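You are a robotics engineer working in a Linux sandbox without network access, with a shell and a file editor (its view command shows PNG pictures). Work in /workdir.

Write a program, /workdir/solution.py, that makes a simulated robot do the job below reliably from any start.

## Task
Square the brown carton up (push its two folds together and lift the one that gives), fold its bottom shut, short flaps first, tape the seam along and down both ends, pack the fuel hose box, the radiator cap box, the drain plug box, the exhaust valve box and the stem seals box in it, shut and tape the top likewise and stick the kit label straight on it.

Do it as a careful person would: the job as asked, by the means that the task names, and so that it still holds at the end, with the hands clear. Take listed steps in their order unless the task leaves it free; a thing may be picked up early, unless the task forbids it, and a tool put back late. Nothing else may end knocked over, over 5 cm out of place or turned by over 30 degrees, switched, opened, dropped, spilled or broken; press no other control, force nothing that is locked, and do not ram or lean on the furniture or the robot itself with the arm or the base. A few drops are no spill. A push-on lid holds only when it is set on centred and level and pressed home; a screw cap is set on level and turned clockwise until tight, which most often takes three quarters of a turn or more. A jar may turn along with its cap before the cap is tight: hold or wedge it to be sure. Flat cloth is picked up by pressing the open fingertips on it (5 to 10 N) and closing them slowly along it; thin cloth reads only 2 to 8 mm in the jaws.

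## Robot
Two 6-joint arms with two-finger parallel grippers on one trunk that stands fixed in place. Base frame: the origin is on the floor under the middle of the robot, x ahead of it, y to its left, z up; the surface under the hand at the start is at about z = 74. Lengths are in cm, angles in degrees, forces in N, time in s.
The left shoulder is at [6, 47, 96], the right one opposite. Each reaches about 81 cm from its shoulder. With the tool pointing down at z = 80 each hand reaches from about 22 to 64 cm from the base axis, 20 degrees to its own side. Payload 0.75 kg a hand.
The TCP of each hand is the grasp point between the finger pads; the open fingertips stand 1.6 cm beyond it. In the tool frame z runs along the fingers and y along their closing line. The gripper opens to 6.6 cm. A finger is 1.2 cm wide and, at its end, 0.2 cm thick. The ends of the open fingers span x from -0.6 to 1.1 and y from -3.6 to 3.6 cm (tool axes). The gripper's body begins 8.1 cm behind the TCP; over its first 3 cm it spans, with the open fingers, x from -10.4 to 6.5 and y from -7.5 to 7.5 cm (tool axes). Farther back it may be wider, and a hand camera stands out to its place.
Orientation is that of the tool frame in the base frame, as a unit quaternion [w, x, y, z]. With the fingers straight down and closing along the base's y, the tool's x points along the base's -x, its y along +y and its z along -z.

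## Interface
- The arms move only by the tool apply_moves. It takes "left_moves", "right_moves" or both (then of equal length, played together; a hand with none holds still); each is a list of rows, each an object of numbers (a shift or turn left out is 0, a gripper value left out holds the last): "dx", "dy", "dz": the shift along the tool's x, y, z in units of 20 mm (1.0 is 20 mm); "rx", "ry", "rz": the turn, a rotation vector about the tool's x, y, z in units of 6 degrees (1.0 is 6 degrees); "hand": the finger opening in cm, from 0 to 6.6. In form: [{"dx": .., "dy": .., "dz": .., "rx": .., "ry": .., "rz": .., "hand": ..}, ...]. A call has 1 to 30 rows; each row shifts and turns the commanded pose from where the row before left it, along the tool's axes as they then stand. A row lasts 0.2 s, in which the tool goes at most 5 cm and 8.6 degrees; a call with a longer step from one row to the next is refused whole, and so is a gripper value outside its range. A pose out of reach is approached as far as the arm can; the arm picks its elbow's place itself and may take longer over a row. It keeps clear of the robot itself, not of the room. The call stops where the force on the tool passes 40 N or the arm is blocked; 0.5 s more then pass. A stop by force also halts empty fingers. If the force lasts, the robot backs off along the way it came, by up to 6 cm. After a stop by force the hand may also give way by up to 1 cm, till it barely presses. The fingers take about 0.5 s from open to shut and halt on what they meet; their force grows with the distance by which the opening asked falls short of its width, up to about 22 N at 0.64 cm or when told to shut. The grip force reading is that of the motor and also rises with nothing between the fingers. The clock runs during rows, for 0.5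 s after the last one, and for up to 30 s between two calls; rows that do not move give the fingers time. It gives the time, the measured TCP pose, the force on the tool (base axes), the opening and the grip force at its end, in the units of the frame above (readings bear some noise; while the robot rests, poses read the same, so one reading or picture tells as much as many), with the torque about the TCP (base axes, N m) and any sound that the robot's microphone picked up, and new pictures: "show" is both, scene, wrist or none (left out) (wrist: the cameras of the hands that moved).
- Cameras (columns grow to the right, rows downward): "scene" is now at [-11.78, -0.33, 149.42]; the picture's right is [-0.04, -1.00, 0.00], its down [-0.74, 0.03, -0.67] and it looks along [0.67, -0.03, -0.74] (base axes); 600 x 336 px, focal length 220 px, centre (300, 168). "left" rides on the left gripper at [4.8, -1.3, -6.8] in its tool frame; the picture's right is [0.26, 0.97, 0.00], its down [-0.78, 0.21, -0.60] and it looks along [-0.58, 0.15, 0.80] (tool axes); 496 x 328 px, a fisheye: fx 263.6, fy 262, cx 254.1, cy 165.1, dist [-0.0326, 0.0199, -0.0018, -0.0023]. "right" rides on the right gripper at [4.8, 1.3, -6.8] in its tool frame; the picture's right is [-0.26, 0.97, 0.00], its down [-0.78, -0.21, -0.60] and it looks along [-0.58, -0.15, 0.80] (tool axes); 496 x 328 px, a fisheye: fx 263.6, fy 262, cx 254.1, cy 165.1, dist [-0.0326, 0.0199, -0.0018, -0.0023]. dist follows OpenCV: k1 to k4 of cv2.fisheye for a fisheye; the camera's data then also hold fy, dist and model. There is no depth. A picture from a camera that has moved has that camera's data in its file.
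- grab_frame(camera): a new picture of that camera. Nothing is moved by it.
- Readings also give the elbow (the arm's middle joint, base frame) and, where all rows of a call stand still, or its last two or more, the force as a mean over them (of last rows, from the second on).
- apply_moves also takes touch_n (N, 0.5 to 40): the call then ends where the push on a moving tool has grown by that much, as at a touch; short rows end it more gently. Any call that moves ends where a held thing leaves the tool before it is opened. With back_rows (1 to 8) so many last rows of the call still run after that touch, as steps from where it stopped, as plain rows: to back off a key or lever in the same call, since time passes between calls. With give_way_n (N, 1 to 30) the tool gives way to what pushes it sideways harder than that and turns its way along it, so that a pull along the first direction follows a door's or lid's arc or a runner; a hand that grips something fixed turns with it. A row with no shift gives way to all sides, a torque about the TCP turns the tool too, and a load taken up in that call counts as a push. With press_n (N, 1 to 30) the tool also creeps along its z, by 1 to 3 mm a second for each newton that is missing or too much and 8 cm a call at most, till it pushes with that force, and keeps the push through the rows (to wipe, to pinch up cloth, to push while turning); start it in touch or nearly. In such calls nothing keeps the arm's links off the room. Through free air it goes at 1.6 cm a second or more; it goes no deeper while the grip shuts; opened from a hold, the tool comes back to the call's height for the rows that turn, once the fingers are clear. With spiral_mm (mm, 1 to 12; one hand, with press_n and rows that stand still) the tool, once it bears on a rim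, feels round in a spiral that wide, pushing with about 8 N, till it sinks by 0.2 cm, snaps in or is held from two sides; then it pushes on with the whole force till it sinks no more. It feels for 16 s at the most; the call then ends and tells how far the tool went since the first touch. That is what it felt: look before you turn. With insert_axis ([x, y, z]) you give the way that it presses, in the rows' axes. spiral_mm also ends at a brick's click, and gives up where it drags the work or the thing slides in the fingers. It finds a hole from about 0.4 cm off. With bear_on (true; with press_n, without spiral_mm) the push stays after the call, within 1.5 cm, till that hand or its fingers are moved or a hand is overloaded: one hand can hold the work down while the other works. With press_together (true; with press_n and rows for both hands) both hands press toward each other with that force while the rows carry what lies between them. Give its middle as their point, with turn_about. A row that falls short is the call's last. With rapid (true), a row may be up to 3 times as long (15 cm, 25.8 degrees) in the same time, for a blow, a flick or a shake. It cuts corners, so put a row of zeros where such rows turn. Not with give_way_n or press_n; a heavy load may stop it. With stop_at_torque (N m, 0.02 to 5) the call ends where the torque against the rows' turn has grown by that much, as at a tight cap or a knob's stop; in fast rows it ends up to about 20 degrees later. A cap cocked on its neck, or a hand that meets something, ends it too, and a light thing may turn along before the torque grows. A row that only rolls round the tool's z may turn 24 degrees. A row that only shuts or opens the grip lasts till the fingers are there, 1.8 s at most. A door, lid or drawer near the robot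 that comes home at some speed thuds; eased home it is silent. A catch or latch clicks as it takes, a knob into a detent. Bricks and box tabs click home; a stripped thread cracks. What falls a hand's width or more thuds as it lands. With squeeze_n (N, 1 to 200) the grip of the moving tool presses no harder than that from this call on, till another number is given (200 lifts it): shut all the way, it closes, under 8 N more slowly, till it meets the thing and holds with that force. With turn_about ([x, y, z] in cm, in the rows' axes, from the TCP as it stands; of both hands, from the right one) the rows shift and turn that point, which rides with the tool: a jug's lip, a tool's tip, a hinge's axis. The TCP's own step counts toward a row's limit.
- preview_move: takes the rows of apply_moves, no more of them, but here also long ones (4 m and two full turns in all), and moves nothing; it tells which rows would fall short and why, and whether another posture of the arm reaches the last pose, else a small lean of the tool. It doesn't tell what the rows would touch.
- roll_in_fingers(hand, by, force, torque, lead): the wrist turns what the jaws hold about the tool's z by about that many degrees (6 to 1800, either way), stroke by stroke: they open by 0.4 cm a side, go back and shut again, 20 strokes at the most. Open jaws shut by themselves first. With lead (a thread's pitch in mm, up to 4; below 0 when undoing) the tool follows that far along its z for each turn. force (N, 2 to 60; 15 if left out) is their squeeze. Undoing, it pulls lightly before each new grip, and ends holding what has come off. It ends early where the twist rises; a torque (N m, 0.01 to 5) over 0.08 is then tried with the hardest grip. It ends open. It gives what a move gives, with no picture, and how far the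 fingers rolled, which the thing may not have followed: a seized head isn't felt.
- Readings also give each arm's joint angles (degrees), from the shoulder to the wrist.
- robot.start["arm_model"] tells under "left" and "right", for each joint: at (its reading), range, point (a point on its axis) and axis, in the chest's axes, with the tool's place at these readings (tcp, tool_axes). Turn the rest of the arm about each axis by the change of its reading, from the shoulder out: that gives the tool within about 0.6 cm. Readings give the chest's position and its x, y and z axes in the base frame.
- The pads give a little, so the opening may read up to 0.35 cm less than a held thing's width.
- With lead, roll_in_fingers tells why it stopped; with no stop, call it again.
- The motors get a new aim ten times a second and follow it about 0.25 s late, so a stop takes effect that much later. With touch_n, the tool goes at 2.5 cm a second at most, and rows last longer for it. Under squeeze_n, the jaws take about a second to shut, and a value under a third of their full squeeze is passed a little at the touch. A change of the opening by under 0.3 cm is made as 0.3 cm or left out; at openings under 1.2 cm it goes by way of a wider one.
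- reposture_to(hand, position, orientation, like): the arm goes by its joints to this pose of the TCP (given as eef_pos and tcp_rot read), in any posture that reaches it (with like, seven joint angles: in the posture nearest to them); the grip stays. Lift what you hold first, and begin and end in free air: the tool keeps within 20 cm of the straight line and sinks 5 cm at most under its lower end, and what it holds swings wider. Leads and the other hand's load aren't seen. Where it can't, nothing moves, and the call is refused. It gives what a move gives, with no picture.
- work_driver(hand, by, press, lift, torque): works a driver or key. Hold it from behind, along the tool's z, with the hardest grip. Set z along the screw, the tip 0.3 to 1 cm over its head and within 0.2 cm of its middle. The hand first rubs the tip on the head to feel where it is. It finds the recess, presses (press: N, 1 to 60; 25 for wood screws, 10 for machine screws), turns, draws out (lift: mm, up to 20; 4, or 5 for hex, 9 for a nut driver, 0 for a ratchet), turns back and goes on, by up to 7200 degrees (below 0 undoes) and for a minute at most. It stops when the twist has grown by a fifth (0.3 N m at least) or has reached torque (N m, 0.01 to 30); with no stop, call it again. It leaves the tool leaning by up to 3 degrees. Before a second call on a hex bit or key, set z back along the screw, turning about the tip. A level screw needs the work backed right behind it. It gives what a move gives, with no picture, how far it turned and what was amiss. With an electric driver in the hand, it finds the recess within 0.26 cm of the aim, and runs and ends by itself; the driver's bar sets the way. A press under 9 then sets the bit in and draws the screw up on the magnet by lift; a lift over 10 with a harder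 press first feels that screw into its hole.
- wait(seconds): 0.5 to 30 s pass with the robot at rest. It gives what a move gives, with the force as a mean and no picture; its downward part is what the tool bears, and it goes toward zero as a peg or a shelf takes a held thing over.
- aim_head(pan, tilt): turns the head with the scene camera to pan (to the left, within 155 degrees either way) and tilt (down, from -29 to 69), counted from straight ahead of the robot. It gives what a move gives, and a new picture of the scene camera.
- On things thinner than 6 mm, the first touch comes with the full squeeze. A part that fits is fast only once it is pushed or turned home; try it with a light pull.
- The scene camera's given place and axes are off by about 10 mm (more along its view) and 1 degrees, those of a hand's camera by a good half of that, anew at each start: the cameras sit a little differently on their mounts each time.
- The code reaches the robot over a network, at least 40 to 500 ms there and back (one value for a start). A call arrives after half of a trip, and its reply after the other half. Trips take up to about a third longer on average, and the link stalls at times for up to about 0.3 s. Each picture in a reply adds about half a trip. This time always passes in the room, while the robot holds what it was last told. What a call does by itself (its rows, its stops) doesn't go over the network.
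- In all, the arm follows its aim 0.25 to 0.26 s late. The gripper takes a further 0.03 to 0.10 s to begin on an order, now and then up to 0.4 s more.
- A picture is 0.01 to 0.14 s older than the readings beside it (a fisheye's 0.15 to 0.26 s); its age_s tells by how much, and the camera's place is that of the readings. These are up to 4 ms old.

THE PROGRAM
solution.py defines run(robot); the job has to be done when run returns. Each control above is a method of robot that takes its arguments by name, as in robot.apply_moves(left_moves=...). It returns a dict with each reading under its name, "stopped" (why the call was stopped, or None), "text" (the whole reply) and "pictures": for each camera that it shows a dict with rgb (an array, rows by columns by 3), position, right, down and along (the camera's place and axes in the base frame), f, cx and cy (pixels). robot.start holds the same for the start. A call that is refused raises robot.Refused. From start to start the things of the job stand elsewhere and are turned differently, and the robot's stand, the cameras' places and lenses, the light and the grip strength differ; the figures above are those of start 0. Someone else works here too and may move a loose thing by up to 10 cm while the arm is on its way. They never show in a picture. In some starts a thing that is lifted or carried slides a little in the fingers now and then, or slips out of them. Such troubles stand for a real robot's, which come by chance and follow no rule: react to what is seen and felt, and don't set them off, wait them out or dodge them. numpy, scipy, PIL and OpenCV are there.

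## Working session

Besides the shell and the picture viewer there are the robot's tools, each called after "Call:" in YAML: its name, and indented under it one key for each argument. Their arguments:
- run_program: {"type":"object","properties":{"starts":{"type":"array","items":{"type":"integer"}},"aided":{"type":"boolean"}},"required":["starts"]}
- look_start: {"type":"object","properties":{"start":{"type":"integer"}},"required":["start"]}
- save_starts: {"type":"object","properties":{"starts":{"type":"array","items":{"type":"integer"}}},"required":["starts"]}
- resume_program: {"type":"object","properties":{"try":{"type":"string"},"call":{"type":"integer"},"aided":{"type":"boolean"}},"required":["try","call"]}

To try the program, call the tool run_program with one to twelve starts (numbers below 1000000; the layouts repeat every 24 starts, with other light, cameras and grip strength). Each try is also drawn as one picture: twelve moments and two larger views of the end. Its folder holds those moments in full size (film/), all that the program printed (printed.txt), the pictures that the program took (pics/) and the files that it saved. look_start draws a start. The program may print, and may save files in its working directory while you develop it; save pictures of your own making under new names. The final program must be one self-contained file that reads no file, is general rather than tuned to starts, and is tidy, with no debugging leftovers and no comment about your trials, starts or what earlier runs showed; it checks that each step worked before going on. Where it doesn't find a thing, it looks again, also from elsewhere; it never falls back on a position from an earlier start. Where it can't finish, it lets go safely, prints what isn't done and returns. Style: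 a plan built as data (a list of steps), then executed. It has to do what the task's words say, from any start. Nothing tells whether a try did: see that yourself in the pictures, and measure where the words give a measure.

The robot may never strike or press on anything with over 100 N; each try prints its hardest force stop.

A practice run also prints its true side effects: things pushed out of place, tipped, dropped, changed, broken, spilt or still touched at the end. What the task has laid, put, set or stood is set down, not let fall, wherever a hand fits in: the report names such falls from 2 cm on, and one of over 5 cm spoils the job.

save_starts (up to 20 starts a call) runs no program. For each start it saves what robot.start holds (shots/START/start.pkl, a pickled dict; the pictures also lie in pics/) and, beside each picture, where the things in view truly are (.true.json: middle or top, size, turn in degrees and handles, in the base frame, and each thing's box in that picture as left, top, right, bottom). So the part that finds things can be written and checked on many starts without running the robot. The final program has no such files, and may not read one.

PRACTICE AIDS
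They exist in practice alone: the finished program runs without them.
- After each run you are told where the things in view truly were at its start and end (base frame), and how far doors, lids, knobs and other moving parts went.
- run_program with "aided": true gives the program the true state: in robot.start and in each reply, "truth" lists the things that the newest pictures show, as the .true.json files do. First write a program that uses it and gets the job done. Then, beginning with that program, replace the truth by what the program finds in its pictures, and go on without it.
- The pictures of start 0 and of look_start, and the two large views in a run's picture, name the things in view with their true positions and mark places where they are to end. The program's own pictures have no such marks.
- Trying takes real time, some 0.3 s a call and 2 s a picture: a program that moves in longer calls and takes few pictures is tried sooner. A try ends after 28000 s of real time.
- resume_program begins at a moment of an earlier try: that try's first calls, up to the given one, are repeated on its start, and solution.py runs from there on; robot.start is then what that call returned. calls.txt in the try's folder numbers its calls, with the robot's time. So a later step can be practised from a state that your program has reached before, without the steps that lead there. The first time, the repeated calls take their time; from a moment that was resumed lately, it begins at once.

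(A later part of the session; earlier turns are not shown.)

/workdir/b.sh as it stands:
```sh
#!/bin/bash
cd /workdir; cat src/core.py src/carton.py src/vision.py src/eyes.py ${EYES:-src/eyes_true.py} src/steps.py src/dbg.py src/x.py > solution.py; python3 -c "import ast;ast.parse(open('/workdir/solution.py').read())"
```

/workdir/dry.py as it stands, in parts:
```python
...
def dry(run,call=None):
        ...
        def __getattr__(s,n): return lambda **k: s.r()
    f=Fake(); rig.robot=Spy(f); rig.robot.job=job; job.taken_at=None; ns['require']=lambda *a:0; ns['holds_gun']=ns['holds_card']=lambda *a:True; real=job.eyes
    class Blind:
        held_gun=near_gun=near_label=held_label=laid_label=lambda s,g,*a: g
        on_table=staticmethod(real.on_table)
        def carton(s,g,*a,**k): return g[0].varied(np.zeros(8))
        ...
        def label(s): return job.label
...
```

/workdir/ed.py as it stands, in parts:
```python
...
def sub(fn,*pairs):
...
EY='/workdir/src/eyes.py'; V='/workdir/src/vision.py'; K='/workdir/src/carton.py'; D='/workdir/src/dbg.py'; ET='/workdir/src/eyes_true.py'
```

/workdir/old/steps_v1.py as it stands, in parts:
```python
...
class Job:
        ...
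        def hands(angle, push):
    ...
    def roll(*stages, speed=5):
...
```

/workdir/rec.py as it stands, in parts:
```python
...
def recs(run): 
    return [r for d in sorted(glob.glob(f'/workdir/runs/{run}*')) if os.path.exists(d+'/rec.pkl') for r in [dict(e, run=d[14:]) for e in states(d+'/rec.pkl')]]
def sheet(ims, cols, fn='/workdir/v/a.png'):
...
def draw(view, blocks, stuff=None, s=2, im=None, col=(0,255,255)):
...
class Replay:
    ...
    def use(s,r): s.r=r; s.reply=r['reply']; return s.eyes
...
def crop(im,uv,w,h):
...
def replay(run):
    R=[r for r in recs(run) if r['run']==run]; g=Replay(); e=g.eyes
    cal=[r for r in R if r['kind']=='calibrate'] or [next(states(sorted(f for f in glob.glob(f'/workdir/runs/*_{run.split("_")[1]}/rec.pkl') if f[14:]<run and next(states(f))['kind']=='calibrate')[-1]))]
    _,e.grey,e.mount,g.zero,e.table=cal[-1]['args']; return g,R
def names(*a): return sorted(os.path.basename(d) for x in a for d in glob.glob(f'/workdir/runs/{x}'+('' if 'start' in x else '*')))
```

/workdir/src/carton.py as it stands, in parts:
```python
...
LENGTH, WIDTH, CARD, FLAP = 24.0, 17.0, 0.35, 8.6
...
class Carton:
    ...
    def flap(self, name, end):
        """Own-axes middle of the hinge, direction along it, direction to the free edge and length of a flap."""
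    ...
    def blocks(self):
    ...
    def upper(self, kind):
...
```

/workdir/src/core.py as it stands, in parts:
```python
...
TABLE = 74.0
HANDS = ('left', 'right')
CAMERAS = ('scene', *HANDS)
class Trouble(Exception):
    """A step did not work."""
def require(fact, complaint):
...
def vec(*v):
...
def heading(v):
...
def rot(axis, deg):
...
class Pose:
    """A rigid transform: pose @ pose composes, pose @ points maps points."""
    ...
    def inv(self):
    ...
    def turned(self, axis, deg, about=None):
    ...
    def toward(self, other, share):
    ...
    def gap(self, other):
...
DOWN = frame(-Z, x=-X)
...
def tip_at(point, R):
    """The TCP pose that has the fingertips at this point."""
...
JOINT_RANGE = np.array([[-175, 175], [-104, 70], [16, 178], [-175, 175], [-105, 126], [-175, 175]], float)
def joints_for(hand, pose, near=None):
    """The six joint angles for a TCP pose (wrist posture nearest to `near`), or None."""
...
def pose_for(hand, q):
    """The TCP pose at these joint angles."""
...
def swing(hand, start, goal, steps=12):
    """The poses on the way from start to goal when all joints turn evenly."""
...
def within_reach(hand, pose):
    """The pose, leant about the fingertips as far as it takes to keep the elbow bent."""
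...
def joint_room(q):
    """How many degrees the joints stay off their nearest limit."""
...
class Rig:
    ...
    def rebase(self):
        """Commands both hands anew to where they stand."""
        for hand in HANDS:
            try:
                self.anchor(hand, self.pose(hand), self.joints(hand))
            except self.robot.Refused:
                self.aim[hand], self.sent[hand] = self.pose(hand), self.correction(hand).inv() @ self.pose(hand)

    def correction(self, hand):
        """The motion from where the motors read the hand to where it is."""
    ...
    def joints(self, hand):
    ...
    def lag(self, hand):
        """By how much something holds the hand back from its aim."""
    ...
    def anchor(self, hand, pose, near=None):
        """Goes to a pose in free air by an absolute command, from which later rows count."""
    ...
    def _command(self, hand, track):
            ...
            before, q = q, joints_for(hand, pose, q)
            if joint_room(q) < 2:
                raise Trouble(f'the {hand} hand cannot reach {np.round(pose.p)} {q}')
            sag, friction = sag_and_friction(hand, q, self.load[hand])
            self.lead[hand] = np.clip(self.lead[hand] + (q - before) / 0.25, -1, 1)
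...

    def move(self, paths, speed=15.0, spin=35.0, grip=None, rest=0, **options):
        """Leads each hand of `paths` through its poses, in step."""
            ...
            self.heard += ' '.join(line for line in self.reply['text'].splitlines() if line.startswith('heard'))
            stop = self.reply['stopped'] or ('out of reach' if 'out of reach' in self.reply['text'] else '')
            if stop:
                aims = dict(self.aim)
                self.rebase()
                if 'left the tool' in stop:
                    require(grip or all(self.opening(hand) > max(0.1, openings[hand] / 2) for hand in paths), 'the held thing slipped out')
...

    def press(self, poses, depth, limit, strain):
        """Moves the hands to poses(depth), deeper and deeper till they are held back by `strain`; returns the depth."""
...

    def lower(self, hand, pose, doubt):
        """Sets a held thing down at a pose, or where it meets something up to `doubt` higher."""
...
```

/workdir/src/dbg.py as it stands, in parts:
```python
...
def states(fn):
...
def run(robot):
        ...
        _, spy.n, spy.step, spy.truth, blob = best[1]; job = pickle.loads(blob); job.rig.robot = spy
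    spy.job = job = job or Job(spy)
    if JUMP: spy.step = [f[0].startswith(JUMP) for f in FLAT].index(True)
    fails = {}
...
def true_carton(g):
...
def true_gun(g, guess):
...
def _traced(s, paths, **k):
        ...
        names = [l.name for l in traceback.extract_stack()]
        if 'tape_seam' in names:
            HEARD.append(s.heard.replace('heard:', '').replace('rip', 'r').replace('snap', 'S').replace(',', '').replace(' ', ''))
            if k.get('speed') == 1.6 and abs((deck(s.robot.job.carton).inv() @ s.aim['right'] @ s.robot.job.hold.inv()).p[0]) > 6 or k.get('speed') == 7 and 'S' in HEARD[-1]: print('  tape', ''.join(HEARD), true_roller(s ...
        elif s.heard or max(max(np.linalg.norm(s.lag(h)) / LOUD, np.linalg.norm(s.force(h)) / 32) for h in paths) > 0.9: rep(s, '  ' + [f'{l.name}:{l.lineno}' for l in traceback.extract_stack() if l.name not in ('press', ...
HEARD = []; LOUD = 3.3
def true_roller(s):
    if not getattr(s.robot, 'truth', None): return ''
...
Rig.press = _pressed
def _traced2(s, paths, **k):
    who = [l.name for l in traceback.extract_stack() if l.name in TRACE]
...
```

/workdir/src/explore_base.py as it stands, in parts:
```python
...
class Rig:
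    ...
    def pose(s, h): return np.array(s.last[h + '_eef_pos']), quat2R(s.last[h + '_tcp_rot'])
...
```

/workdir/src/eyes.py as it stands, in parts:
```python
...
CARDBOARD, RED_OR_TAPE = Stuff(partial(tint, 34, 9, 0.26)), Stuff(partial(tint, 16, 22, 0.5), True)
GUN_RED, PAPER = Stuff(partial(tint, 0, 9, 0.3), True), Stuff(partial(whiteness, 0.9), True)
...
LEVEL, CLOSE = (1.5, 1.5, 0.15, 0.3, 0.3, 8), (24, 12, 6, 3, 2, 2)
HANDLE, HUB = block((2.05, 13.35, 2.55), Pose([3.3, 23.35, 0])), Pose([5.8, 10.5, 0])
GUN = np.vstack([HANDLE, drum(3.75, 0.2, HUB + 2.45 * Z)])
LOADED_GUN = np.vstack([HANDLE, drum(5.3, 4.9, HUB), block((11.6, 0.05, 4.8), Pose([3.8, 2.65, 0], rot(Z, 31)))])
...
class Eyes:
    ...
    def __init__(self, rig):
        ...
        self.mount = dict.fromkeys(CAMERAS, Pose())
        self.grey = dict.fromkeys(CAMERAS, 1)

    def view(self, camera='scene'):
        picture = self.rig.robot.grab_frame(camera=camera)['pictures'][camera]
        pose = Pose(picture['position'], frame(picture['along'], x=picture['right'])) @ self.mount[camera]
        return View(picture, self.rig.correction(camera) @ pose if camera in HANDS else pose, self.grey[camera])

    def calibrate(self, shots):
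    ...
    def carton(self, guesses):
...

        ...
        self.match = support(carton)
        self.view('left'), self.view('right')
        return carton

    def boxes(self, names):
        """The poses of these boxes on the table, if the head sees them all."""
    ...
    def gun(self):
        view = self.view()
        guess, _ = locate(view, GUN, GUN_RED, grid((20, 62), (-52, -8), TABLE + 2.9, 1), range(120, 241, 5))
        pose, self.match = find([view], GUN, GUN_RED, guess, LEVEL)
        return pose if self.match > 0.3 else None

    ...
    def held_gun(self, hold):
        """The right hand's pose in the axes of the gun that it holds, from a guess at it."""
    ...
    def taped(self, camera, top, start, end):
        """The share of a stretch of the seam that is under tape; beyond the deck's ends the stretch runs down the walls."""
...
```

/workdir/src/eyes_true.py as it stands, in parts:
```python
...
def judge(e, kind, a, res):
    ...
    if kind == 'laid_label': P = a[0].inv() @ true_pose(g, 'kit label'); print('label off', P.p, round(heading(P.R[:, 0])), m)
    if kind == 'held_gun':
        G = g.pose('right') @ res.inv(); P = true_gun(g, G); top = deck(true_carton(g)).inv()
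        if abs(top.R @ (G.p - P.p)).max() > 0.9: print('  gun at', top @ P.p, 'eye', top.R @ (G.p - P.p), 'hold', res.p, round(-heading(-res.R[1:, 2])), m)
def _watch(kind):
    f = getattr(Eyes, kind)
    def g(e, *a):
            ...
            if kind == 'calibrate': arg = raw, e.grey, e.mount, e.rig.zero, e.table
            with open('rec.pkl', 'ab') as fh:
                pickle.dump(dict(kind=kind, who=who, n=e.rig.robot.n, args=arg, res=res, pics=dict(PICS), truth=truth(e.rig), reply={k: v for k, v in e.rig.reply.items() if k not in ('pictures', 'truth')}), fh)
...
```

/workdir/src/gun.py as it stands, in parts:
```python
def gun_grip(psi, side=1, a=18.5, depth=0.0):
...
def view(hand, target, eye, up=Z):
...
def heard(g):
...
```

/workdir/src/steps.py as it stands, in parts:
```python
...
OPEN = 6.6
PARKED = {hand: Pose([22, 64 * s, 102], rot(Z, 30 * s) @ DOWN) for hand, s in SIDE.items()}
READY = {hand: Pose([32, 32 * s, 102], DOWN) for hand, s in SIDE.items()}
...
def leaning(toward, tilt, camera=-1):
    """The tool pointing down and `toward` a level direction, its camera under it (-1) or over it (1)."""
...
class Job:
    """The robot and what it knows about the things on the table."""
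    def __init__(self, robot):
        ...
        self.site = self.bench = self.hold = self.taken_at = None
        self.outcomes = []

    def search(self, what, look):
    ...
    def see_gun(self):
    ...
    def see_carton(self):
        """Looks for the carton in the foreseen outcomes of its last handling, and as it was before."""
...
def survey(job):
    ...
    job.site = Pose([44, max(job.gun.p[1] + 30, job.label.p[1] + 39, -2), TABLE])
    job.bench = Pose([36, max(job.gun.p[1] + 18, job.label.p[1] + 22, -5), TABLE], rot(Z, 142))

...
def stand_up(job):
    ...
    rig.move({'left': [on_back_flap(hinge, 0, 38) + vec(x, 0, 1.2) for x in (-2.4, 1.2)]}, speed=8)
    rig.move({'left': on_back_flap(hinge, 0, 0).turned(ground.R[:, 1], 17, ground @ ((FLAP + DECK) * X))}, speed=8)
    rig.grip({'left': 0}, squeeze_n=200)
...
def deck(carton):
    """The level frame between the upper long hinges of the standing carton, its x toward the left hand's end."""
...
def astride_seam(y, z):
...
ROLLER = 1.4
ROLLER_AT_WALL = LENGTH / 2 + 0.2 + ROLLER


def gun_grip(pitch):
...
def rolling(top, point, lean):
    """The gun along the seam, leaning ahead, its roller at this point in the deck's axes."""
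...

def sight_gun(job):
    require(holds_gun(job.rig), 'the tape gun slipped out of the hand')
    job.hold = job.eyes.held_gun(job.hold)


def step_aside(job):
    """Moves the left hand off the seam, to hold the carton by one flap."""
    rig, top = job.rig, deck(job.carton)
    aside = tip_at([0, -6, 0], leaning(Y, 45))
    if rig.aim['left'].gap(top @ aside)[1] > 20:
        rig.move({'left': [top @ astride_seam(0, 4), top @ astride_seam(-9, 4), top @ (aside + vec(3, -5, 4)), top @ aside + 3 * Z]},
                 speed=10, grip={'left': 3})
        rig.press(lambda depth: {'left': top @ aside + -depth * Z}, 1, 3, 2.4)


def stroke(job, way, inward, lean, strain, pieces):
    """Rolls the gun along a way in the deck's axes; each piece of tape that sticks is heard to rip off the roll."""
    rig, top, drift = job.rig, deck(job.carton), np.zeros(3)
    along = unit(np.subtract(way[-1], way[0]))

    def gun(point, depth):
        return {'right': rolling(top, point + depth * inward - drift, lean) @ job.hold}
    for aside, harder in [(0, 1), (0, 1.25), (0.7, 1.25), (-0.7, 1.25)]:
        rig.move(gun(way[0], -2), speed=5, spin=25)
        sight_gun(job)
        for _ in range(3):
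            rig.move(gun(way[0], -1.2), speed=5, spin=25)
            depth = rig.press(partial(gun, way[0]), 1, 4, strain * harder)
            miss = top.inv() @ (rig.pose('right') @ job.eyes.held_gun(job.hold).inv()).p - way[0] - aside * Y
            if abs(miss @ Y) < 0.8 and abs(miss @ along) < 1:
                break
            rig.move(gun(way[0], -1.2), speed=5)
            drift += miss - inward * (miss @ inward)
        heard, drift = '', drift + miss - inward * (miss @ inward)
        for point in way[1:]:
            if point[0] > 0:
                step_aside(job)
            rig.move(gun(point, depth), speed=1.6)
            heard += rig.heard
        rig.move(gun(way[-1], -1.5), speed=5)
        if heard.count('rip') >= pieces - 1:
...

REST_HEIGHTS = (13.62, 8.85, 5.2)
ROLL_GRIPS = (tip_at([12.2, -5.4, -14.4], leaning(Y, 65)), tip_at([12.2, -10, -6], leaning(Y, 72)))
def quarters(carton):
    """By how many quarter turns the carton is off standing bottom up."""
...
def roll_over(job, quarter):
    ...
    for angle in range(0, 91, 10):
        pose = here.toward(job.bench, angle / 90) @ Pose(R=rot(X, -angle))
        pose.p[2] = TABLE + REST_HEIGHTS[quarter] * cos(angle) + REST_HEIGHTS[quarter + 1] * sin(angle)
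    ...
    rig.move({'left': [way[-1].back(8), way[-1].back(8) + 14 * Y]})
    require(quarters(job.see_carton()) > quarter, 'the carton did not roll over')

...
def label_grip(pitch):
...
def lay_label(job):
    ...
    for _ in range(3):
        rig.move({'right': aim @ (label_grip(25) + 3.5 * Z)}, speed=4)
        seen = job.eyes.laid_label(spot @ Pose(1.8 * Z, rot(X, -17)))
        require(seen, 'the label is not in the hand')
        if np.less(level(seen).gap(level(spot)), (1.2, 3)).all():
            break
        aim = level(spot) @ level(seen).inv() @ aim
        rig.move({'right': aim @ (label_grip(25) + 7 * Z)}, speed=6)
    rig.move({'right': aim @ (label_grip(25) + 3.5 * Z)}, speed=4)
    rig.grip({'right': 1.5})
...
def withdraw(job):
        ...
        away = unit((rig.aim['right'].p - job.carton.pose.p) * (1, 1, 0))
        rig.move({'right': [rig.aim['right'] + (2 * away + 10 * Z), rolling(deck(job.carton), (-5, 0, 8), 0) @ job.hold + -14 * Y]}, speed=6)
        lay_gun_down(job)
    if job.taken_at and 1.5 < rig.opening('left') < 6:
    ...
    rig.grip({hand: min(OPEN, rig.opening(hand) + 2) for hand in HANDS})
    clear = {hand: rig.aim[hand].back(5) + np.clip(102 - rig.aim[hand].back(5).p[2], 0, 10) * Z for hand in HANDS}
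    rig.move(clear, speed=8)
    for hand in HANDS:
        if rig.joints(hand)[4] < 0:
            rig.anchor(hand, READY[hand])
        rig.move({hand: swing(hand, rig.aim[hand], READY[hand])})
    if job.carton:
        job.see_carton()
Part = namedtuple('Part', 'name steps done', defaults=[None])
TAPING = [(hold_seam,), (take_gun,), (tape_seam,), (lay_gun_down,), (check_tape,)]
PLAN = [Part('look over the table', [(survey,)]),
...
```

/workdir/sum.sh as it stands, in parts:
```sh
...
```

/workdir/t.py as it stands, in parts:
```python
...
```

```bash
cd /workdir && cp -r src src_108 && cat > e.py <<'E'
from ed import *
sub(C,
"""            if joint_room(q) < 2:
                raise Trouble(f'the {hand} hand cannot reach {np.round(pose.p)} {q}')
""","""            if q is not None and abs(q[5]) < 190:
                q[5] = np.clip(q[5], -172.5, 172.5)
            if joint_room(q) < min(2, joint_room(before) - 0.1):
                raise Trouble(f'the {hand} hand cannot reach {np.round(pose.p)} {q}')
""",
"""            stop = self.reply['stopped'] or ('out of reach' if 'out of reach' in self.reply['text'] else '')
            if stop:
""","""            stop = self.reply['stopped']
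            if any(float(cm) > 2 for cm in re.findall(r'short by ([\\d.]+) cm', self.reply['text'])):
                stop = 'out of reach'
            if stop:
""",
"""    def press(self, poses""","""    def escape(self, hand, pose):
        \"\"\"Moves a hand toward a pose, as far as its joints allow.\"\"\"
        q = joints_for(hand, self.aim[hand], self.joints(hand))
        goal = joints_for(hand, within_reach(hand, pose), q)
        if goal is not None:
            goal = np.clip(goal, *(JOINT_RANGE + (4, -4)).T)
            self.move({hand: [pose_for(hand, q + share * (goal - q)) for share in np.linspace(0.1, 1, 10)]}, speed=8)

    def unwind(self, hand, pose):
        \"\"\"Brings a hand through free air to a pose, from whatever posture its wrist is in.\"\"\"
        q = self.joints(hand)
        if q[4] < 10 or abs(q[[3, 5]]).max() > 160:
            self.anchor(hand, pose)
        else:
            self.move({hand: swing(hand, self.aim[hand], pose)}, spin=25)

    def press(self, poses""")
sub(EY,
"""    def boxes(self, names):""","""    def slid_carton(self, carton):
        \"\"\"The carton, which may have slid a little under the hands.\"\"\"
        def varied(values):
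            return carton.varied(np.pad(values, (0, 5)))
        return varied(fit([self.view()], lambda values: varied(values).blocks(), (2, 2, 5), CARDBOARD, (6, 4, 3, 2, 1.5, 1, 1))[0])

    def boxes(self, names):""",
"""        guess, _ = locate(view, GUN, GUN_RED, grid((20, 62), (-52, -8), TABLE + 2.9, 1), range(120, 241, 5))
        pose, self.match = find([view], GUN, GUN_RED, guess, LEVEL)
""","""        spots = grid((15, 72), (-80, 10), TABLE + 2.9, 1)
        spots = spots[view.at(spots, cv2.blur(GUN_RED.like(view.rgb), (5, 5))) > 0.2]
        middle = Pose(-HANDLE[0, 0])
        guess, _ = locate(view, placed(middle, GUN), GUN_RED, spots, range(0, 360, 5))
        pose, self.match = find([view], GUN, GUN_RED, guess @ middle, LEVEL)
""",
"""        return View(picture, self.rig.correction(camera) @ pose if camera in HANDS else pose, self.grey[camera])
""","""        if camera == 'scene':
            self.head = pose.p
        return View(picture, self.rig.correction(camera) @ pose if camera in HANDS else pose, self.grey[camera])
""",
"""        self.grey = dict.fromkeys(CAMERAS, 1)
""","""        self.grey = dict.fromkeys(CAMERAS, 1)
        self.head = self.table = None
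""",
"""        self.view('left'), self.view('right')
""","")
s=open(S).read()
a=s.index('def sight_gun(job):'); b=s.index('REST_HEIGHTS =')
s=s[:a]+'''def sight_gun(job):
    """Sees how the gun now sits in the hand, and where the carton is."""
    require(holds_gun(job.rig), 'the tape gun slipped out of the hand')
    job.hold = job.eyes.held_gun(job.hold)
    job.carton = job.eyes.slid_carton(job.carton)
    shift, turn = job.hold.gap(gun_grip(46))
    require(shift < 2.4 and turn < 22, 'the tape gun has slid in the hand')


def carry_gun(job, *stages):
    """Moves the gun over the seam, through stages (x, z, lean) in the deck's axes."""
    job.rig.move({'right': [rolling(deck(job.carton), (x, 0, z), lean) @ job.hold for x, z, lean in stages]}, speed=7, spin=25)


def brace(job, shift):
    """Leans the left hand's hold on the carton along the seam, against the roller's push."""
    job.rig.move({'left': job.rig.aim['left'] + shift * deck(job.carton).R[:, 0]}, speed=4)


def hold_beside_seam(job, y):
    """Moves the left hand off the seam, to hold the carton by one flap."""
    rig, top = job.rig, deck(job.carton)
    beside = tip_at([0, y, 0], leaning(Y, 45))
    shift, turn = rig.aim['left'].gap(top @ beside + -2 * Z)
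    if shift > 3 or turn > 20:
        around = [top @ astride_seam(-9, 4), top @ (beside + vec(3, -5, 4))] if turn > 20 else []
        rig.move({'left': [rig.aim['left'] + 6 * Z, *around, top @ beside + 3 * Z]}, speed=10, grip={'left': 3})
        rig.press(lambda depth: {'left': top @ beside + -depth * Z}, 1, 3, 2.4)


def roller_miss(job, point, inward):
    """How far the roller, pressed on a face, is seen off a point; that it touches tells its distance from the head."""
    job.carton = job.eyes.slid_carton(job.carton)
    top = deck(job.carton).inv()
    roller = top @ (job.rig.pose('right') @ job.eyes.held_gun(job.hold).inv()).p
    sight, miss = roller - top @ job.eyes.head, roller - point
    return miss - sight * (miss @ inward) / (sight @ inward)


def stroke(job, way, inward, lean, strain):
    """Rolls the gun along a way in the deck's axes; every 2 cm of tape that stick are heard to rip off the roll."""
    rig, way = job.rig, np.array(way, float)
    rig.move({'right': rolling(deck(job.carton), way[0] - 2 * inward, lean) @ job.hold}, speed=5, spin=25)
    sight_gun(job)
    first, drift = deck(job.carton), np.zeros(3)

    def gun(point, depth):
        top = deck(job.carton)
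        return {'right': rolling(top, point - drift + inward * (depth + inward @ (top.inv() @ first.p)), lean) @ job.hold}
    for _ in range(3):
        rig.move(gun(way[0], -1.2), speed=5, spin=25)
        depth = rig.press(partial(gun, way[0]), 1, 4, strain)
        miss = roller_miss(job, way[0], inward)
        drift += np.clip(miss, -1.5, 1.5)
        if abs(miss @ Y) < 0.8:
            break
    for start, end in zip(way, way[1:]):
        if end[0] > 0 and inward[2]:
            hold_beside_seam(job, -6)
        for harder in (0, 0.3, 0.6):
            rig.move(gun(start, depth + harder), speed=3)
            rig.move(gun(end, depth + harder), speed=1.6)
            rips = rig.heard.count('rip')
            drift += 0.7 * np.clip(roller_miss(job, end, inward), -1.5, 1.5)
            if rips >= round(np.linalg.norm(end - start) / 2):
                break
        require(rips, 'the tape does not stick')
    rig.move(gun(way[-1], -1.5), speed=5)


def tape_far_end(job):
    if 'far end' in job.bare:
        sight_gun(job)
        carry_gun(job, (-17, 2, -15), (-16, -3, -25))
        brace(job, -1)
        stroke(job, [(-ROLLER_AT_WALL, 0, z) for z in (-4.9, -0.9)], X, -33, 1.5)
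        carry_gun(job, (-14, 3, -20))
        brace(job, 1)


def tape_along_seam(job):
    if 'seam' in job.bare:
        stroke(job, [(x, 0, ROLLER) for x in (-11, -3, 3, 11)], -Z, 8, 1.4)


def tape_near_end(job):
    if 'near end' in job.bare:
        hold_beside_seam(job, -6)
        carry_gun(job, (14.5, 4, 15), (15, 3, 55))
        hold_beside_seam(job, -2)
        sight_gun(job)
        brace(job, 2.5)
        stroke(job, [(ROLLER_AT_WALL, 0, z) for z in (-0.9, -4.9)], -X, 55, 1.1)
        brace(job, -2.5)
        carry_gun(job, (18, -3, 35), (24, 1, 20), (22, 10, 0))


def beside_carton(job):
    """The right hand holding the gun upright, clear of the carton."""
    return rolling(deck(job.carton), (-5, 0, 8), 0) @ gun_grip(46) + -14 * Y


def tear_tape_off(job):
    rig = job.rig
    clear = beside_carton(job)
    rig.move({'right': [rig.aim['right'] + max(0, clear.p[2] - 3 - rig.aim['right'].p[2]) * Z, clear]})
    job.hold = job.eyes.held_gun(job.hold)
    rig.move({'left': [rig.aim['left'] + 6 * Z, READY['left']]})


def lay_gun_down(job):
    rig = job.rig
    grip = job.gun @ Pose(job.hold.p, gun_grip(55).R)
    rig.move({'right': swing('right', rig.aim['right'], grip + 20 * Z) + [grip + 8 * Z]}, speed=12, spin=25)
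    rig.lower('right', grip, 0.5)
    rig.load['right'] = 0
    rig.grip({'right': OPEN})
    rig.move({'right': [grip.back(8)] + swing('right', grip.back(10) + 8 * Z, PARKED['right'])})
    job.see_gun()
    rig.move({'right': READY['right']}, speed=22)


def is_taped(job):
    """Whether tape runs along the whole upper seam and down both ends; notes where it doesn't."""
    rig, top = job.rig, deck(job.see_carton())
    job.bare = set(TAPE_RUNS)
    if min(job.carton.upper('long')) > 70:
        rig.move({'right': swing('right', rig.aim['right'], top @ Pose([-21, 9, 6], rot(Z, -30) @ DOWN))}, rest=2)
        job.bare = {'far end'} if job.eyes.taped('right', top, *TAPE_RUNS['far end']) < 0.8 else set()
        rig.move({'right': swing('right', rig.aim['right'], READY['right'])})
        job.bare |= {name for name in ('seam', 'near end') if job.eyes.taped('scene', top, *TAPE_RUNS[name]) < 0.8}
    return not job.bare


def check_tape(job):
    require(is_taped(job), f'tape is lacking on the {" and the ".join(sorted(job.bare))}')


'''+s[b:]
open(S,'w').write(s)
sub(S,
"ROLLER_AT_WALL = LENGTH / 2 + 0.2 + ROLLER\n","ROLLER_AT_WALL = LENGTH / 2 + 0.2 + ROLLER\nTAPE_RUNS = {'far end': (-17.4, -13), 'seam': (-11.5, 11.5), 'near end': (13.2, 17.6)}\n",
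"        self.outcomes = []\n","        self.outcomes, self.bare = [], set(TAPE_RUNS)\n",
"(take_gun,), (tape_seam,), (lay_gun_down,)","(take_gun,), (tape_far_end,), (tape_along_seam,), (tape_near_end,), (tear_tape_off,), (lay_gun_down,)",
"Pose([36, max(job.gun.p[1] + 18, job.label.p[1] + 22, -5), TABLE], rot(Z, 142))","Pose([35.5, max(job.gun.p[1] + 19, job.label.p[1] + 22, -8), TABLE], rot(Z, 138))",
"    require(quarters(job.see_carton()) > quarter, 'the carton did not roll over')","    job.bare = set(TAPE_RUNS)\n    require(quarters(job.see_carton()) > quarter, 'the carton did not roll over')",
"turned(ground.R[:, 1], 17,","turned(ground.R[:, 1], 20,",
"""        rig.move({'right': [rig.aim['right'] + (2 * away + 10 * Z), rolling(deck(job.carton), (-5, 0, 8), 0) @ job.hold + -14 * Y]}, speed=6)
""","""        rig.escape('right', rig.aim['right'] + (1.5 * away + 2 * Z))
        rig.escape('right', rig.aim['right'] + vec(-3, -3, 10))
        rig.unwind('right', beside_carton(job))
""",
"""    clear = {hand: rig.aim[hand].back(5) + np.clip(102 - rig.aim[hand].back(5).p[2], 0, 10) * Z for hand in HANDS}
    rig.move(clear, speed=8)
    for hand in HANDS:
        if rig.joints(hand)[4] < 0:
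            rig.anchor(hand, READY[hand])
        rig.move({hand: swing(hand, rig.aim[hand], READY[hand])})
""","""    for hand in HANDS:
        back = rig.aim[hand].back(5)
        rig.escape(hand, back + np.clip(102 - back.p[2], 0, 10) * Z)
    for hand in HANDS:
        rig.unwind(hand, READY[hand])
""",
"""    rig.move({'right': aim @ (label_grip(25) + 3.5 * Z)}, speed=4)
    rig.grip({'right': 1.5})
    rig.move({'right': rig.aim['right'] + -4 * spot.R[:, 1]}, speed=3)
""","""    rig.move({'right': aim @ (label_grip(25) + 3.5 * Z)}, speed=4)
    finger = tip_at(spot @ (3 * Y), deck(job.carton).R @ leaning(Y, 40))
    rig.move({'left': [finger + vec(0, 8, 10), finger + 4 * Z]}, grip={'left': 2.5})
    rig.press(lambda depth: {'left': finger + -depth * Z}, 1, 3, 1.2)
    rig.grip({'right': 1.5})
    rig.move({'right': rig.aim['right'] + -4 * spot.R[:, 1]}, speed=3)
    rig.move({'left': [finger + 6 * Z, READY['left']]})
""")
sub(ET,
"""            with open('rec.pkl', 'ab') as fh:""","""            with open(f'rec{e.rig.robot.n // 150}.pkl', 'ab') as fh:""",
"""    if kind == 'held_gun':
        G = g.pose('right') @ res.inv(); P = true_gun(g, G); top = deck(true_carton(g)).inv()
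        if abs(top.R @ (G.p - P.p)).max() > 0.9: print('  gun at', top @ P.p, 'eye', top.R @ (G.p - P.p), 'hold', res.p, round(-heading(-res.R[1:, 2])), m)
""","""    if kind == 'held_gun' and 'roller_miss' not in [l.name for l in traceback.extract_stack()]:
        G = g.pose('right') @ res.inv(); P = true_gun(g, G); top = deck(true_carton(g)).inv(); gap = res.gap(gun_grip(46))
        if abs(top.R @ (G.p - P.p)).max() > 1.2 or gap[0] > 1.5 or gap[1] > 14: print('  gun at', top @ P.p, 'eye', top.R @ (G.p - P.p), 'hold', res.p, round(heading(-res.R[1:, 2])), np.array(gap), m)
""")
s=open(D).read()
a=s.index("        if 'tape_seam' in names:"); b=s.index("        elif s.heard or")
s=s[:a]+"""        if any(n.startswith(('tape_', 'tear_')) for n in names):
            HEARD.append(s.heard.replace('heard:', '').replace('rip', 'r').replace('snap', 'S').replace(',', '').replace(' ', '') + '|' * (k.get('speed') == 3))
"""+s[b:]
a=s.index("def true_roller(s):"); b=s.index("def _traced2")
s=s[:a]+'''_miss = roller_miss
def roller_miss(job, point, inward):
    m = _miss(job, point, inward); s = job.rig; k = [i for i in range(3) if not inward[i]]; t = 'est %s' % (point + m)[k]
    if getattr(s.robot, 'truth', None):
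        c = true_carton(s); Q = deck(c).inv() @ true_gun(s, s.pose('right') @ job.hold.inv())
        t = f'{Q.p} e{(point + m - Q.p)[k]} ln{heading((Q.R[2, 1], Q.R[0, 1])):.0f} c{(c.pose.p - job.bench.p) @ job.bench.R[:, :2]}'
    print(f'  tape {"".join(HEARD)} {t} lag %.1f' % -(s.lag('right') @ deck(job.carton).R @ inward)); HEARD.clear()
    return m
'''+s[b:]
s=s.replace("    spy.job = job = job or Job(spy)\n","    spy.job = job = job or Job(spy); job.__dict__.setdefault('bare', set(TAPE_RUNS))\n")
open(D,'w').write(s)
sub('rec.py',"if os.path.exists(d+'/rec.pkl') for r in [dict(e, run=d[14:]) for e in states(d+'/rec.pkl')]]","for f in sorted(glob.glob(d+'/rec*.pkl')) for r in [dict(e, run=d[14:]) for e in states(f)]]",
"""_{run.split("_")[1]}/rec.pkl')""","""_{run.split("_")[1]}/rec*.pkl')""")
sub('dry.py',"held_gun=near_gun","head=vec(-12,0,149); slid_carton=held_gun=near_gun","job.taken_at=None;","job.taken_at=None; job.bare=set(TAPE_RUNS); job.bench.p[:2]=float(os.environ.get('BX',35.5)),float(os.environ.get('BY',-8));")
E
python3 e.py && ./b.sh && for h in 134 138 143 147 151; do H=$h ./dry.py 107_start7; done; H=143 BY=-5 ./dry.py 108_start5
```

```text
   lean ('left', 26) pack:1499
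   lean ('left', 26) pack:1505
   lean ('left', 26) pack:1509
dry ok 107_start7 975
   lean ('left', 26) pack:1499
   lean ('left', 26) pack:1505
   lean ('left', 26) pack:1509
dry ok 107_start7 975
   lean ('left', 26) pack:1499
   lean ('left', 26) pack:1505
   lean ('left', 26) pack:1509
dry ok 107_start7 976
   lean ('left', 26) pack:1499
   lean ('left', 26) pack:1505
   lean ('left', 26) pack:1509
dry ok 107_start7 975
   lean ('left', 26) pack:1499
   lean ('left', 26) pack:1505
   lean ('left', 26) pack:1509
dry ok 107_start7 961
6 pack exhaust valve box 4 left lower:326 [61.0, 66.0, 35.0, -4.0, 70.0, 113.0]
dry ok 108_start5 964
```

```bash
cd /workdir && python3 - <<'E'
from ed import *
sub(S,"here.toward(job.bench, angle / 90)","here.toward(job.bench + 5 * Y, angle / 90)")
E
./b.sh && for h in 134 138 147; do H=$h ./dry.py 107_start7; done; H=138 ./dry.py 108_start5
```

```text
dry ok 107_start7 980
dry ok 107_start7 981
dry ok 107_start7 982
dry ok 108_start5 971
```

Call:
run_program:
  starts: [5,2,7]
  aided: true

```text
start 5: the program ran to its end; ended at 310 s after 142 calls; force stops 0; side effects: none; picture: runs/109_start5/film.png
truly, at the start (base frame, cm): brown carton middle [38.5, 8.5, 74.2], turned -90.0 degrees; fuel hose box middle [31.5, 28.2, 76.0], turned 21.0 degrees; brown carton inside top [34.0, 8.5, 82.8], turned -90.0 degrees; radiator cap box middle [42.8, 32.2, 76.0], turned 180.0 degrees; drain plug box middle [57.0, 28.3, 75.3], turned -42.0 degrees; exhaust valve box middle [46.1, 44.4, 75.4], turned -96.0 degrees; stem seals box middle [26.6, 38.4, 75.1], turned 62.0 degrees; kit label middle [53.5, -40.5, 81.5], turned -90.0 degrees; brown carton back bottom flap middle [29.1, -8.5, 75.2], turned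 to 0.0 degrees (shut 90.0, open 0.0); brown carton back wall middle [38.5, -8.5, 75.2], turned to 178.0 degrees (shut 90.0, open 0.0); brown carton front bottom flap middle [29.1, 8.5, 74.2], turned to 0.0 degrees (shut 90.0, open 0.0); brown carton left bottom flap middle [29.5, 12.0, 74.9], turned to 0.0 degrees (shut 90.0, open 0.0); brown carton left wall middle [38.5, 12.0, 74.9], turned to 2.0 degrees (shut 90.0, open 0.0); brown carton back top flap middle [47.9, -8.5, 75.2], turned to 0.0 degrees (shut 90.0, open 0.0); brown carton front top flap middle [47.9, 8.5, 74.2], turned to 0.0 degrees (shut 90.0, open 0.0); brown carton left top flap middle [47.5, 12.0, 74.9], turned to 0.0 degrees (shut 90.0, open 0.0)
truly, at the end (base frame, cm): brown carton middle [43.7, 13.2, 74.2], turned -90.0 degrees; fuel hose box middle [53.0, 65.1, 76.0], turned 1.0 degrees; brown carton inside top [39.2, 13.2, 82.8], turned -90.0 degrees; radiator cap box middle [41.1, 64.8, 76.0], turned -179.0 degrees; drain plug box middle [29.0, 66.7, 75.3], turned 1.0 degrees; exhaust valve box middle [46.1, 44.4, 75.4], turned -96.0 degrees; stem seals box middle [26.6, 38.4, 75.1], turned 62.0 degrees; kit label middle [53.5, -40.5, 81.5], turned -90.0 degrees; red tape gun middle [30.0, -39.7, 76.9], turned 90.0 degrees; brown carton left bottom flap middle [34.7, 17.4, 77.7], turned to 0.0 degrees (shut 90.0, open 0.0); brown carton left wall middle [43.7, 17.4, 77.7], turned to 22.0 degrees (shut 90.0, open 0.0); brown carton front bottom flap middle [34.3, 13.2, 74.3], turned to 1.0 degrees (shut 90.0, open 0.0); brown carton right bottom flap middle [34.7, -6.7, 77.4], turned to -0.0 degrees (shut 90.0, open 0.0); brown carton left top flap middle [52.7, 17.4, 77.7], turned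 to 0.0 degrees (shut 90.0, open 0.0); label feeder middle [56.1, -40.5, 77.7], turned -90.0 degrees; brown carton back bottom flap middle [34.3, -2.5, 80.9], turned to 0.0 degrees (shut 90.0, open 0.0)
truly, parts that move: brown carton back bottom flap turns from 90 (shut) to 0 (open) degrees: 0 at the start, 0 to 0 on the way, 0 at the end; brown carton back wall turns from 90 (shut) to 0 (open) degrees: 178 at the start, 79.1 to 178 on the way, 158 at the end; brown carton front bottom flap turns from 90 (shut) to 0 (open) degrees: 0 at the start, 0 to 1 on the way, 1 at the end; brown carton left bottom flap turns from 90 (shut) to 0 (open) degrees: 0 at the start, 0 to 0 on the way, 0 at the end; brown carton left wall turns from 90 (shut) to 0 (open) degrees: 2 at the start, 2 to 100.9 on the way, 22 at the end; brown carton back top flap turns from 90 (shut) to 0 (open) degrees: 0 at the start, 0 to 0 on the way, 0 at the end; brown carton front top flap turns from 90 (shut) to 0 (open) degrees: 0 at the start, 0 to 0.3 on the way, 0.3 at the end; brown carton left top flap turns from 90 (shut) to 0 (open) degrees: 0 at the start, 0 to 0 on the way, 0 at the end

start 2: the program ran to its end; ended at 1192 s after 611 calls; force stops 0; side effects: none; picture: runs/109_start2/film.png
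truly, at the start (base frame, cm): brown carton middle [47.2, 3.3, 74.2], turned -96.0 degrees; fuel hose box middle [49.7, 32.6, 76.0], turned -1.0 degrees; brown carton inside top [42.7, 3.8, 82.8], turned -96.0 degrees; radiator cap box middle [42.2, 21.4, 76.0], turned -96.0 degrees; drain plug box middle [32.1, 23.6, 75.3], turned -151.0 degrees; exhaust valve box middle [61.5, 33.3, 75.4], turned -142.0 degrees; stem seals box middle [51.0, 25.0, 75.1], turned 68.0 degrees; kit label middle [58.5, -45.5, 81.5], turned -90.0 degrees; brown carton back bottom flap middle [36.0, -12.6, 75.2], turned to 0.0 degrees (shut 90.0, open 0.0); brown carton back wall middle [45.3, -13.6, 75.2], turned to 178.0 degrees (shut 90.0, open 0.0); brown carton front bottom flap middle [37.8, 4.3, 74.2], turned to 0.0 degrees (shut 90.0, open 0.0); brown carton left bottom flap middle [38.6, 7.8, 74.9], turned to 0.0 degrees (shut 90.0, open 0.0); brown carton left wall middle [47.5, 6.8, 74.9], turned to 2.0 degrees (shut 90.0, open 0.0); brown carton back top flap middle [54.6, -14.6, 75.2], turned to 0.0 degrees (shut 90.0, open 0.0); brown carton left top flap middle [56.5, 5.8, 74.9], turned to 0.0 degrees (shut 90.0, open 0.0); brown carton front top flap middle [56.5, 2.2, 74.2], turned to 0.0 degrees (shut 90.0, open 0.0)
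truly, at the end (base frame, cm): brown carton middle [40.7, -1.6, 79.2], turned -41.0 degrees; fuel hose box middle [33.3, -8.6, 76.5], turned 49.0 degrees; brown carton inside top [35.0, -8.1, 74.8], turned -41.0 degrees; radiator cap box middle [28.4, -4.5, 79.3], turned -132.0 degrees; drain plug box middle [28.9, -4.5, 76.0], turned -131.0 degrees; exhaust valve box middle [36.5, -11.1, 76.0], turned -130.0 degrees; stem seals box middle [33.6, -8.9, 79.6], turned 49.0 degrees; kit label middle [31.5, -11.2, 84.5], turned -127.0 degrees; brown carton back top flap middle [32.4, -11.7, 84.3], turned to 90.0 degrees (shut 90.0, open 0.0); red tape gun middle [35.3, -44.4, 76.9], turned 92.0 degrees; brown carton right top flap middle [41.0, -13.6, 83.5], turned to 94.8 degrees (shut 90.0, open 0.0); brown carton back wall middle [29.6, -14.9, 79.2], turned to 91.7 degrees (shut 90.0, open 0.0); brown carton right wall middle [44.3, -16.3, 79.2], turned to 88.3 degrees (shut 90.0, open 0.0); brown carton front top flap middle [37.8, -4.8, 84.3], turned to 90.2 degrees (shut 90.0, open 0.0); brown carton left top flap middle [29.3, -3.0, 83.9], turned to 89.9 degrees (shut 90.0, open 0.0); brown carton right bottom flap middle [41.0, -13.6, 74.5], turned to 89.7 degrees (shut 90.0, open 0.0)
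truly, parts that move: brown carton back bottom flap turns from 90 (shut) to 0 (open) degrees: 0 at the start, -6.1 to 90.5 on the way, 90 at the end; brown carton back wall turns from 90 (shut) to 0 (open) degrees: 178 at the start, 70.6 to 178 on the way, 91.7 at the end; brown carton front bottom flap turns from 90 (shut) to 0 (open) degrees: 0 at the start, -1.5 to 90.6 on the way, 90 at the end; brown carton left bottom flap turns from 90 (shut) to 0 (open) degrees: 0 at the start, -10.9 to 165.3 on the way, 89.7 at the end; brown carton left wall turns from 90 (shut) to 0 (open) degrees: 2 at the start, 2 to 109.4 on the way, 88.3 at the end; brown carton back top flap turns from 90 (shut) to 0 (open) degrees: 0 at the start, -56.2 to 90.4 on the way, 90 at the end; brown carton left top flap turns from 90 (shut) to 0 (open) degrees: 0 at the start, -61 to 96.1 on the way, 89.9 at the end; brown carton front top flap turns from 90 (shut) to 0 (open) degrees: 0 at the start, -55.2 to 90.3 on the way, 90.2 at the end

start 7: the program ran to its end; ended at 1409 s after 682 calls; force stops 0; side effects: none; picture: runs/109_start7/film.png
truly, at the start (base frame, cm): brown carton middle [38.3, 6.0, 74.2], turned -65.0 degrees; fuel hose box middle [57.3, 24.3, 76.0], turned -76.0 degrees; brown carton inside top [34.3, 4.1, 82.8], turned -65.0 degrees; radiator cap box middle [27.1, 52.5, 76.0], turned 109.0 degrees; drain plug box middle [27.7, 25.7, 75.3], turned 114.0 degrees; exhaust valve box middle [38.4, 26.0, 75.4], turned -146.0 degrees; stem seals box middle [38.4, 38.0, 75.1], turned -105.0 degrees; kit label middle [66.3, -35.4, 81.5], turned -119.0 degrees; brown carton back bottom flap middle [37.0, -13.4, 75.2], turned to 0.0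 degrees (shut 90.0, open 0.0); brown carton front bottom flap middle [29.8, 2.0, 74.2], turned to 0.0 degrees (shut 90.0, open 0.0); brown carton left bottom flap middle [28.7, 5.4, 74.9], turned to 0.0 degrees (shut 90.0, open 0.0); brown carton back wall middle [45.5, -9.4, 75.2], turned to 178.0 degrees (shut 90.0, open 0.0); brown carton left wall middle [36.8, 9.2, 74.9], turned to 2.0 degrees (shut 90.0, open 0.0); brown carton back top flap middle [54.0, -5.4, 75.2], turned to 0.0 degrees (shut 90.0, open 0.0); brown carton front top flap middle [46.8, 10.0, 74.2], turned to 0.0 degrees (shut 90.0, open 0.0); brown carton left top flap middle [45.0, 13.0, 74.9], turned to 0.0 degrees (shut 90.0, open 0.0)
truly, at the end (base frame, cm): brown carton middle [41.5, -1.3, 79.2], turned -37.0 degrees; fuel hose box middle [34.3, -8.6, 76.5], turned -127.0 degrees; brown carton inside top [36.2, -8.2, 74.8], turned -37.0 degrees; radiator cap box middle [29.6, -4.8, 79.3], turned -129.0 degrees; drain plug box middle [29.6, -4.9, 76.0], turned -129.0 degrees; exhaust valve box middle [37.7, -11.2, 76.0], turned -128.0 degrees; stem seals box middle [34.9, -9.1, 79.6], turned 52.0 degrees; kit label middle [33.1, -11.4, 84.5], turned -125.0 degrees; brown carton back top flap middle [33.9, -11.9, 84.3], turned to 90.1 degrees (shut 90.0, open 0.0); brown carton back wall middle [31.3, -15.3, 79.2], turned to 91.4 degrees (shut 90.0, open 0.0); brown carton right top flap middle [42.6, -13.2, 83.9], turned to 89.9 degrees (shut 90.0, open 0.0); red tape gun middle [45.2, -42.7, 76.9], turned 93.0 degrees; brown carton right wall middle [46.0, -15.7, 79.2], turned to 88.6 degrees (shut 90.0, open 0.0); brown carton front top flap middle [38.8, -4.7, 84.3], turned to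 90.2 degrees (shut 90.0, open 0.0); brown carton left top flap middle [30.1, -3.5, 83.9], turned to 89.9 degrees (shut 90.0, open 0.0); brown carton back bottom flap middle [33.9, -11.9, 74.2], turned to 90.0 degrees (shut 90.0, open 0.0)
truly, parts that move: brown carton back bottom flap turns from 90 (shut) to 0 (open) degrees: 0 at the start, -5.9 to 90.4 on the way, 90 at the end; brown carton front bottom flap turns from 90 (shut) to 0 (open) degrees: 0 at the start, -1.6 to 90.5 on the way, 90 at the end; brown carton left bottom flap turns from 90 (shut) to 0 (open) degrees: 0 at the start, -10.9 to 161.7 on the way, 89.7 at the end; brown carton back wall turns from 90 (shut) to 0 (open) degrees: 178 at the start, 71.4 to 178 on the way, 91.4 at the end; brown carton left wall turns from 90 (shut) to 0 (open) degrees: 2 at the start, 2 to 108.6 on the way, 88.6 at the end; brown carton back top flap turns from 90 (shut) to 0 (open) degrees: 0 at the start, -59.9 to 90.3 on the way, 90.1 at the end; brown carton front top flap turns from 90 (shut) to 0 (open) degrees: 0 at the start, -55.7 to 90.3 on the way, 90.2 at the end; brown carton left top flap turns from 90 (shut) to 0 (open) degrees: 0 at the start, -61.6 to 95.5 on the way, 89.9 at the end
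```

```bash
cd /workdir && L=50 ./sum.sh 109 "  tape |taped|gun at"
```

```text
== 109_start2 @611 t1191 12 press_label
 tape [-13.6 0.1 -6. ] e[ 0.4 -0.4] ln-26 c[-1.6 0.3] lag 1.4
 tape r|rr [-13.5 -0.6 -0.5] e[ 0. -0.4] ln-26 c[-1.6 0.3] lag 1.3
 tape r [-11. -0.4 1.4] e[-0.2 0.1] ln4 c[-0.9 0.1] lag 1.5
 tape |rrrr [-2.3 0.9 1.4] e[-0.3 -0.3] ln5 c[-0.9 0.1] lag 1.6
 tape |rrr [3.4 0.8 1.4] e[-0.5 -0.4] ln4 c[-0.7 -0. ] lag 1.6
 tape |rrrr [11.5 -0.1 1.4] e[-0.2 -0.4] ln5 c[-0.7 -0. ] lag 1.5
 tape r [13.6 0.2 -1.8] e[0.1 0.5] ln53 c[-3.7 0. ] lag 0.5
 tape | [13.6 0.4 -5.4] e[0.2 1.5] ln53 c[-3.7 0. ] lag 0.5
 tape | [13.8 -0.4 -6.3] e[0.1 0.6] ln52 c[-4. -0.] lag 0.3
 tape |rr [13.6 -0. -5.7] e[0. 0.4] ln53 c[-4.3 -0.2] lag 0.3
 tape SrSr [-13.7 0.5 -5.7] e[ 0.3 -0.7] ln-23 c[-0.5 0.2] lag 1.4
 tape Sr|rr [-13.6 -0.4 -0.5] e[-0.1 -0.6] ln-22 c[-0.5 0.2] lag 1.2
 tape rr [-9.9 0.4 1.4] e[-0.2 -0.3] ln5 c[ 0.1 -0. ] lag 1.4
 tape r|rrrr [-2.8 0.4 1.4] e[-0.3 -0.1] ln5 c[ 0.1 -0. ] lag 1.4
 tape |rrr [ 3.2 -0.8 1.5] e[-0.2 -0.4] ln5 c[0.1 0.5] lag 1.4
 tape |rrrr [11.2 1. 1.4] e[-0.6 -0.7] ln5 c[0.1 0.5] lag 1.4
 tape r [13.7 0.9 -1.2] e[-0.3 0.7] ln52 c[0.1 0.5] lag 1.0
 tape |rrSr [13.7 0.1 -5.8] e[-0.5 0.5] ln52 c[0.1 0.5] lag 0.8
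label off [-0.1 0.3 -0.1] 1 0.69
label off [-0.1 0.1 -0.1] 4 0.72
label off [-0.1 -0.9 -0.5] 4 0.99
label off [-0.1 -0.8 -0.5] 4 0.99
DONE
== 109_start5 @100 t213 1 break_open
 !! short at call 103 ["hed as far as the arm can: row 5 (row 5: the arm would meet the robot's body; short by 1.3 cm and 0.0 degr
TROUBLE stand_up:1142 the bottom flap was missed
 !! short at call 117 ["hed as far as the arm can: row 5 (row 5: the arm would meet the robot's body; short by 1.3 cm and 0.0 degr
TROUBLE stand_up:1142 the bottom flap was missed
 !! short at call 131 ["hed as far as the arm can: row 5 (row 5: the arm would meet the robot's body; short by 1.3 cm and 0.0 degr
TROUBLE stand_up:1142 the bottom flap was missed
== 109_start7 @681 t1407 12 press_label
 tape [-13.6 0.1 -6.1] e[ 0.3 -0.5] ln-26 c[-2.1 1. ] lag 1.4
 tape r|rr [-13.7 -0.3 -0.7] e[ 0.1 -0.3] ln-25 c[-2.1 1. ] lag 1.2
 tape r [-10.8 0. 1.4] e[-0.3 -0.1] ln4 c[-1.3 0.6] lag 1.5
 tape |rrrr [-1.9 0.4 1.4] e[-0.3 -0.1] ln4 c[-1.3 0.6] lag 1.5
 tape rr|rrr [ 3.5 -0. 1.4] e[-0.5 -0.1] ln4 c[-1.3 0.7] lag 1.5
 tape |rrrr [11.7 0.1 1.4] e[-0.6 -0.6] ln4 c[-1.3 0.7] lag 1.6
 tape r [13.6 0. -2.3] e[0.8 0.9] ln52 c[-3.6 0.4] lag 0.7
 tape | [13.6 -0.8 -5.6] e[1.6 2.5] ln52 c[-3.7 0.4] lag 0.6
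 tape |r [13.6 -1.3 -6.5] e[1.7 2.3] ln52 c[-4. 0.4] lag 0.6
 tape | [13.5 -1.5 -7.1] e[1.3 2. ] ln52 c[-4.3 0.3] lag 0.5
TROUBLE tape_near_end:1381 stroke:1355 the tape does not stick
 !! stop at call 456 row 8 (right hand): the held thing left the tool
TROUBLE take_gun:1279 the held thing slipped out
 tape r [-13.6 0.3 -4.8] e[ 0.1 -0.5] ln-31 c[-1.4 -0.7] lag 1.4
 tape |rr [-13.6 -0.5 -0.6] e[ 0.2 -0.5] ln-29 c[-1.4 -0.7] lag 1.0
 tape r [-9.6 0.1 1.4] e[-0.5 0. ] ln4 c[-0.7 -0.9] lag 1.4
 tape r|rrrr [-2.7 0.1 1.4] e[-0.6 -0. ] ln4 c[-0.7 -0.9] lag 1.4
 tape |rrr [ 3.7 -0.4 1.4] e[-0.4 -0.3] ln4 c[-0.8 -0.3] lag 1.4
 tape |rrrr [11.3 0.7 1.4] e[-0.4 -0.4] ln4 c[-0.8 -0.3] lag 1.4
 tape rr [13.6 1. -1.8] e[0. 1.] ln50 c[-0.8 -0.3] lag 1.0
 tape [13.7 -0.1 -2.1] e[0.3 1. ] ln49 c[-0.8 -0.3] lag 1.0
 tape |rrSr [13.6 -0.2 -6.1] e[0.3 0.9] ln49 c[-0.8 -0.3] lag 0.7
label off [-0.5 40.4 7. ] 7 0.03
TROUBLE lay_label:1542 the label is not in the hand
TROUBLE withdraw:1665 unwind:311 anchor:251 _answer:54 it found no way there; nothing moved
label off [-0.5 40.4 7. ] 7 0.03
TROUBLE lay_label:1542 the label is not in the hand
label off [0.4 0.8 0.2] -2 0.76
label off [0. 0.5 0.1] 2 0.74
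label off [ 0.1 -0.3 -0.3] 2 0.99
label off [ 0. -0.3 -0.3] 2 0.99
DONE
```

```bash
cd /workdir && cat > tn.py <<'E'
from rec import *
ims=[]
for run in names(*sys.argv[1:]):
    g,R=replay(run)
    for r in R:
        if r['kind']!='held_gun' or r['who']!='tape_near_end': continue
        e=g.use(r); v=e.view(); G=g.pose('right')@r['res'].inv(); P=true_gun(type('o',(),{'robot':type('o',(),{'truth':r['truth']})}),G)
        im=draw(v,placed(G,LOADED_GUN),RED_OR_TAPE,s=4); uv=(v.pixels(v.pose.inv()@(P@[2,10,0]))+.5)*4
        cv2.circle(im,tuple(((v.pixels(v.pose.inv()@P.p)+.5)*4).astype(int)),4,(0,255,0),-1)
        cv2.circle(im,tuple(((v.pixels(v.pose.inv()@G.p)+.5)*4).astype(int)),3,(255,0,255),-1)
        ims.append(crop(im,uv,400,330))
print(len(ims)); sheet([ims[i] for i in (0,2,3,8,9,10,14,15) if i<len(ims)],4)
E
python3 tn.py 109_start7 109_start2
```

```text
21
```

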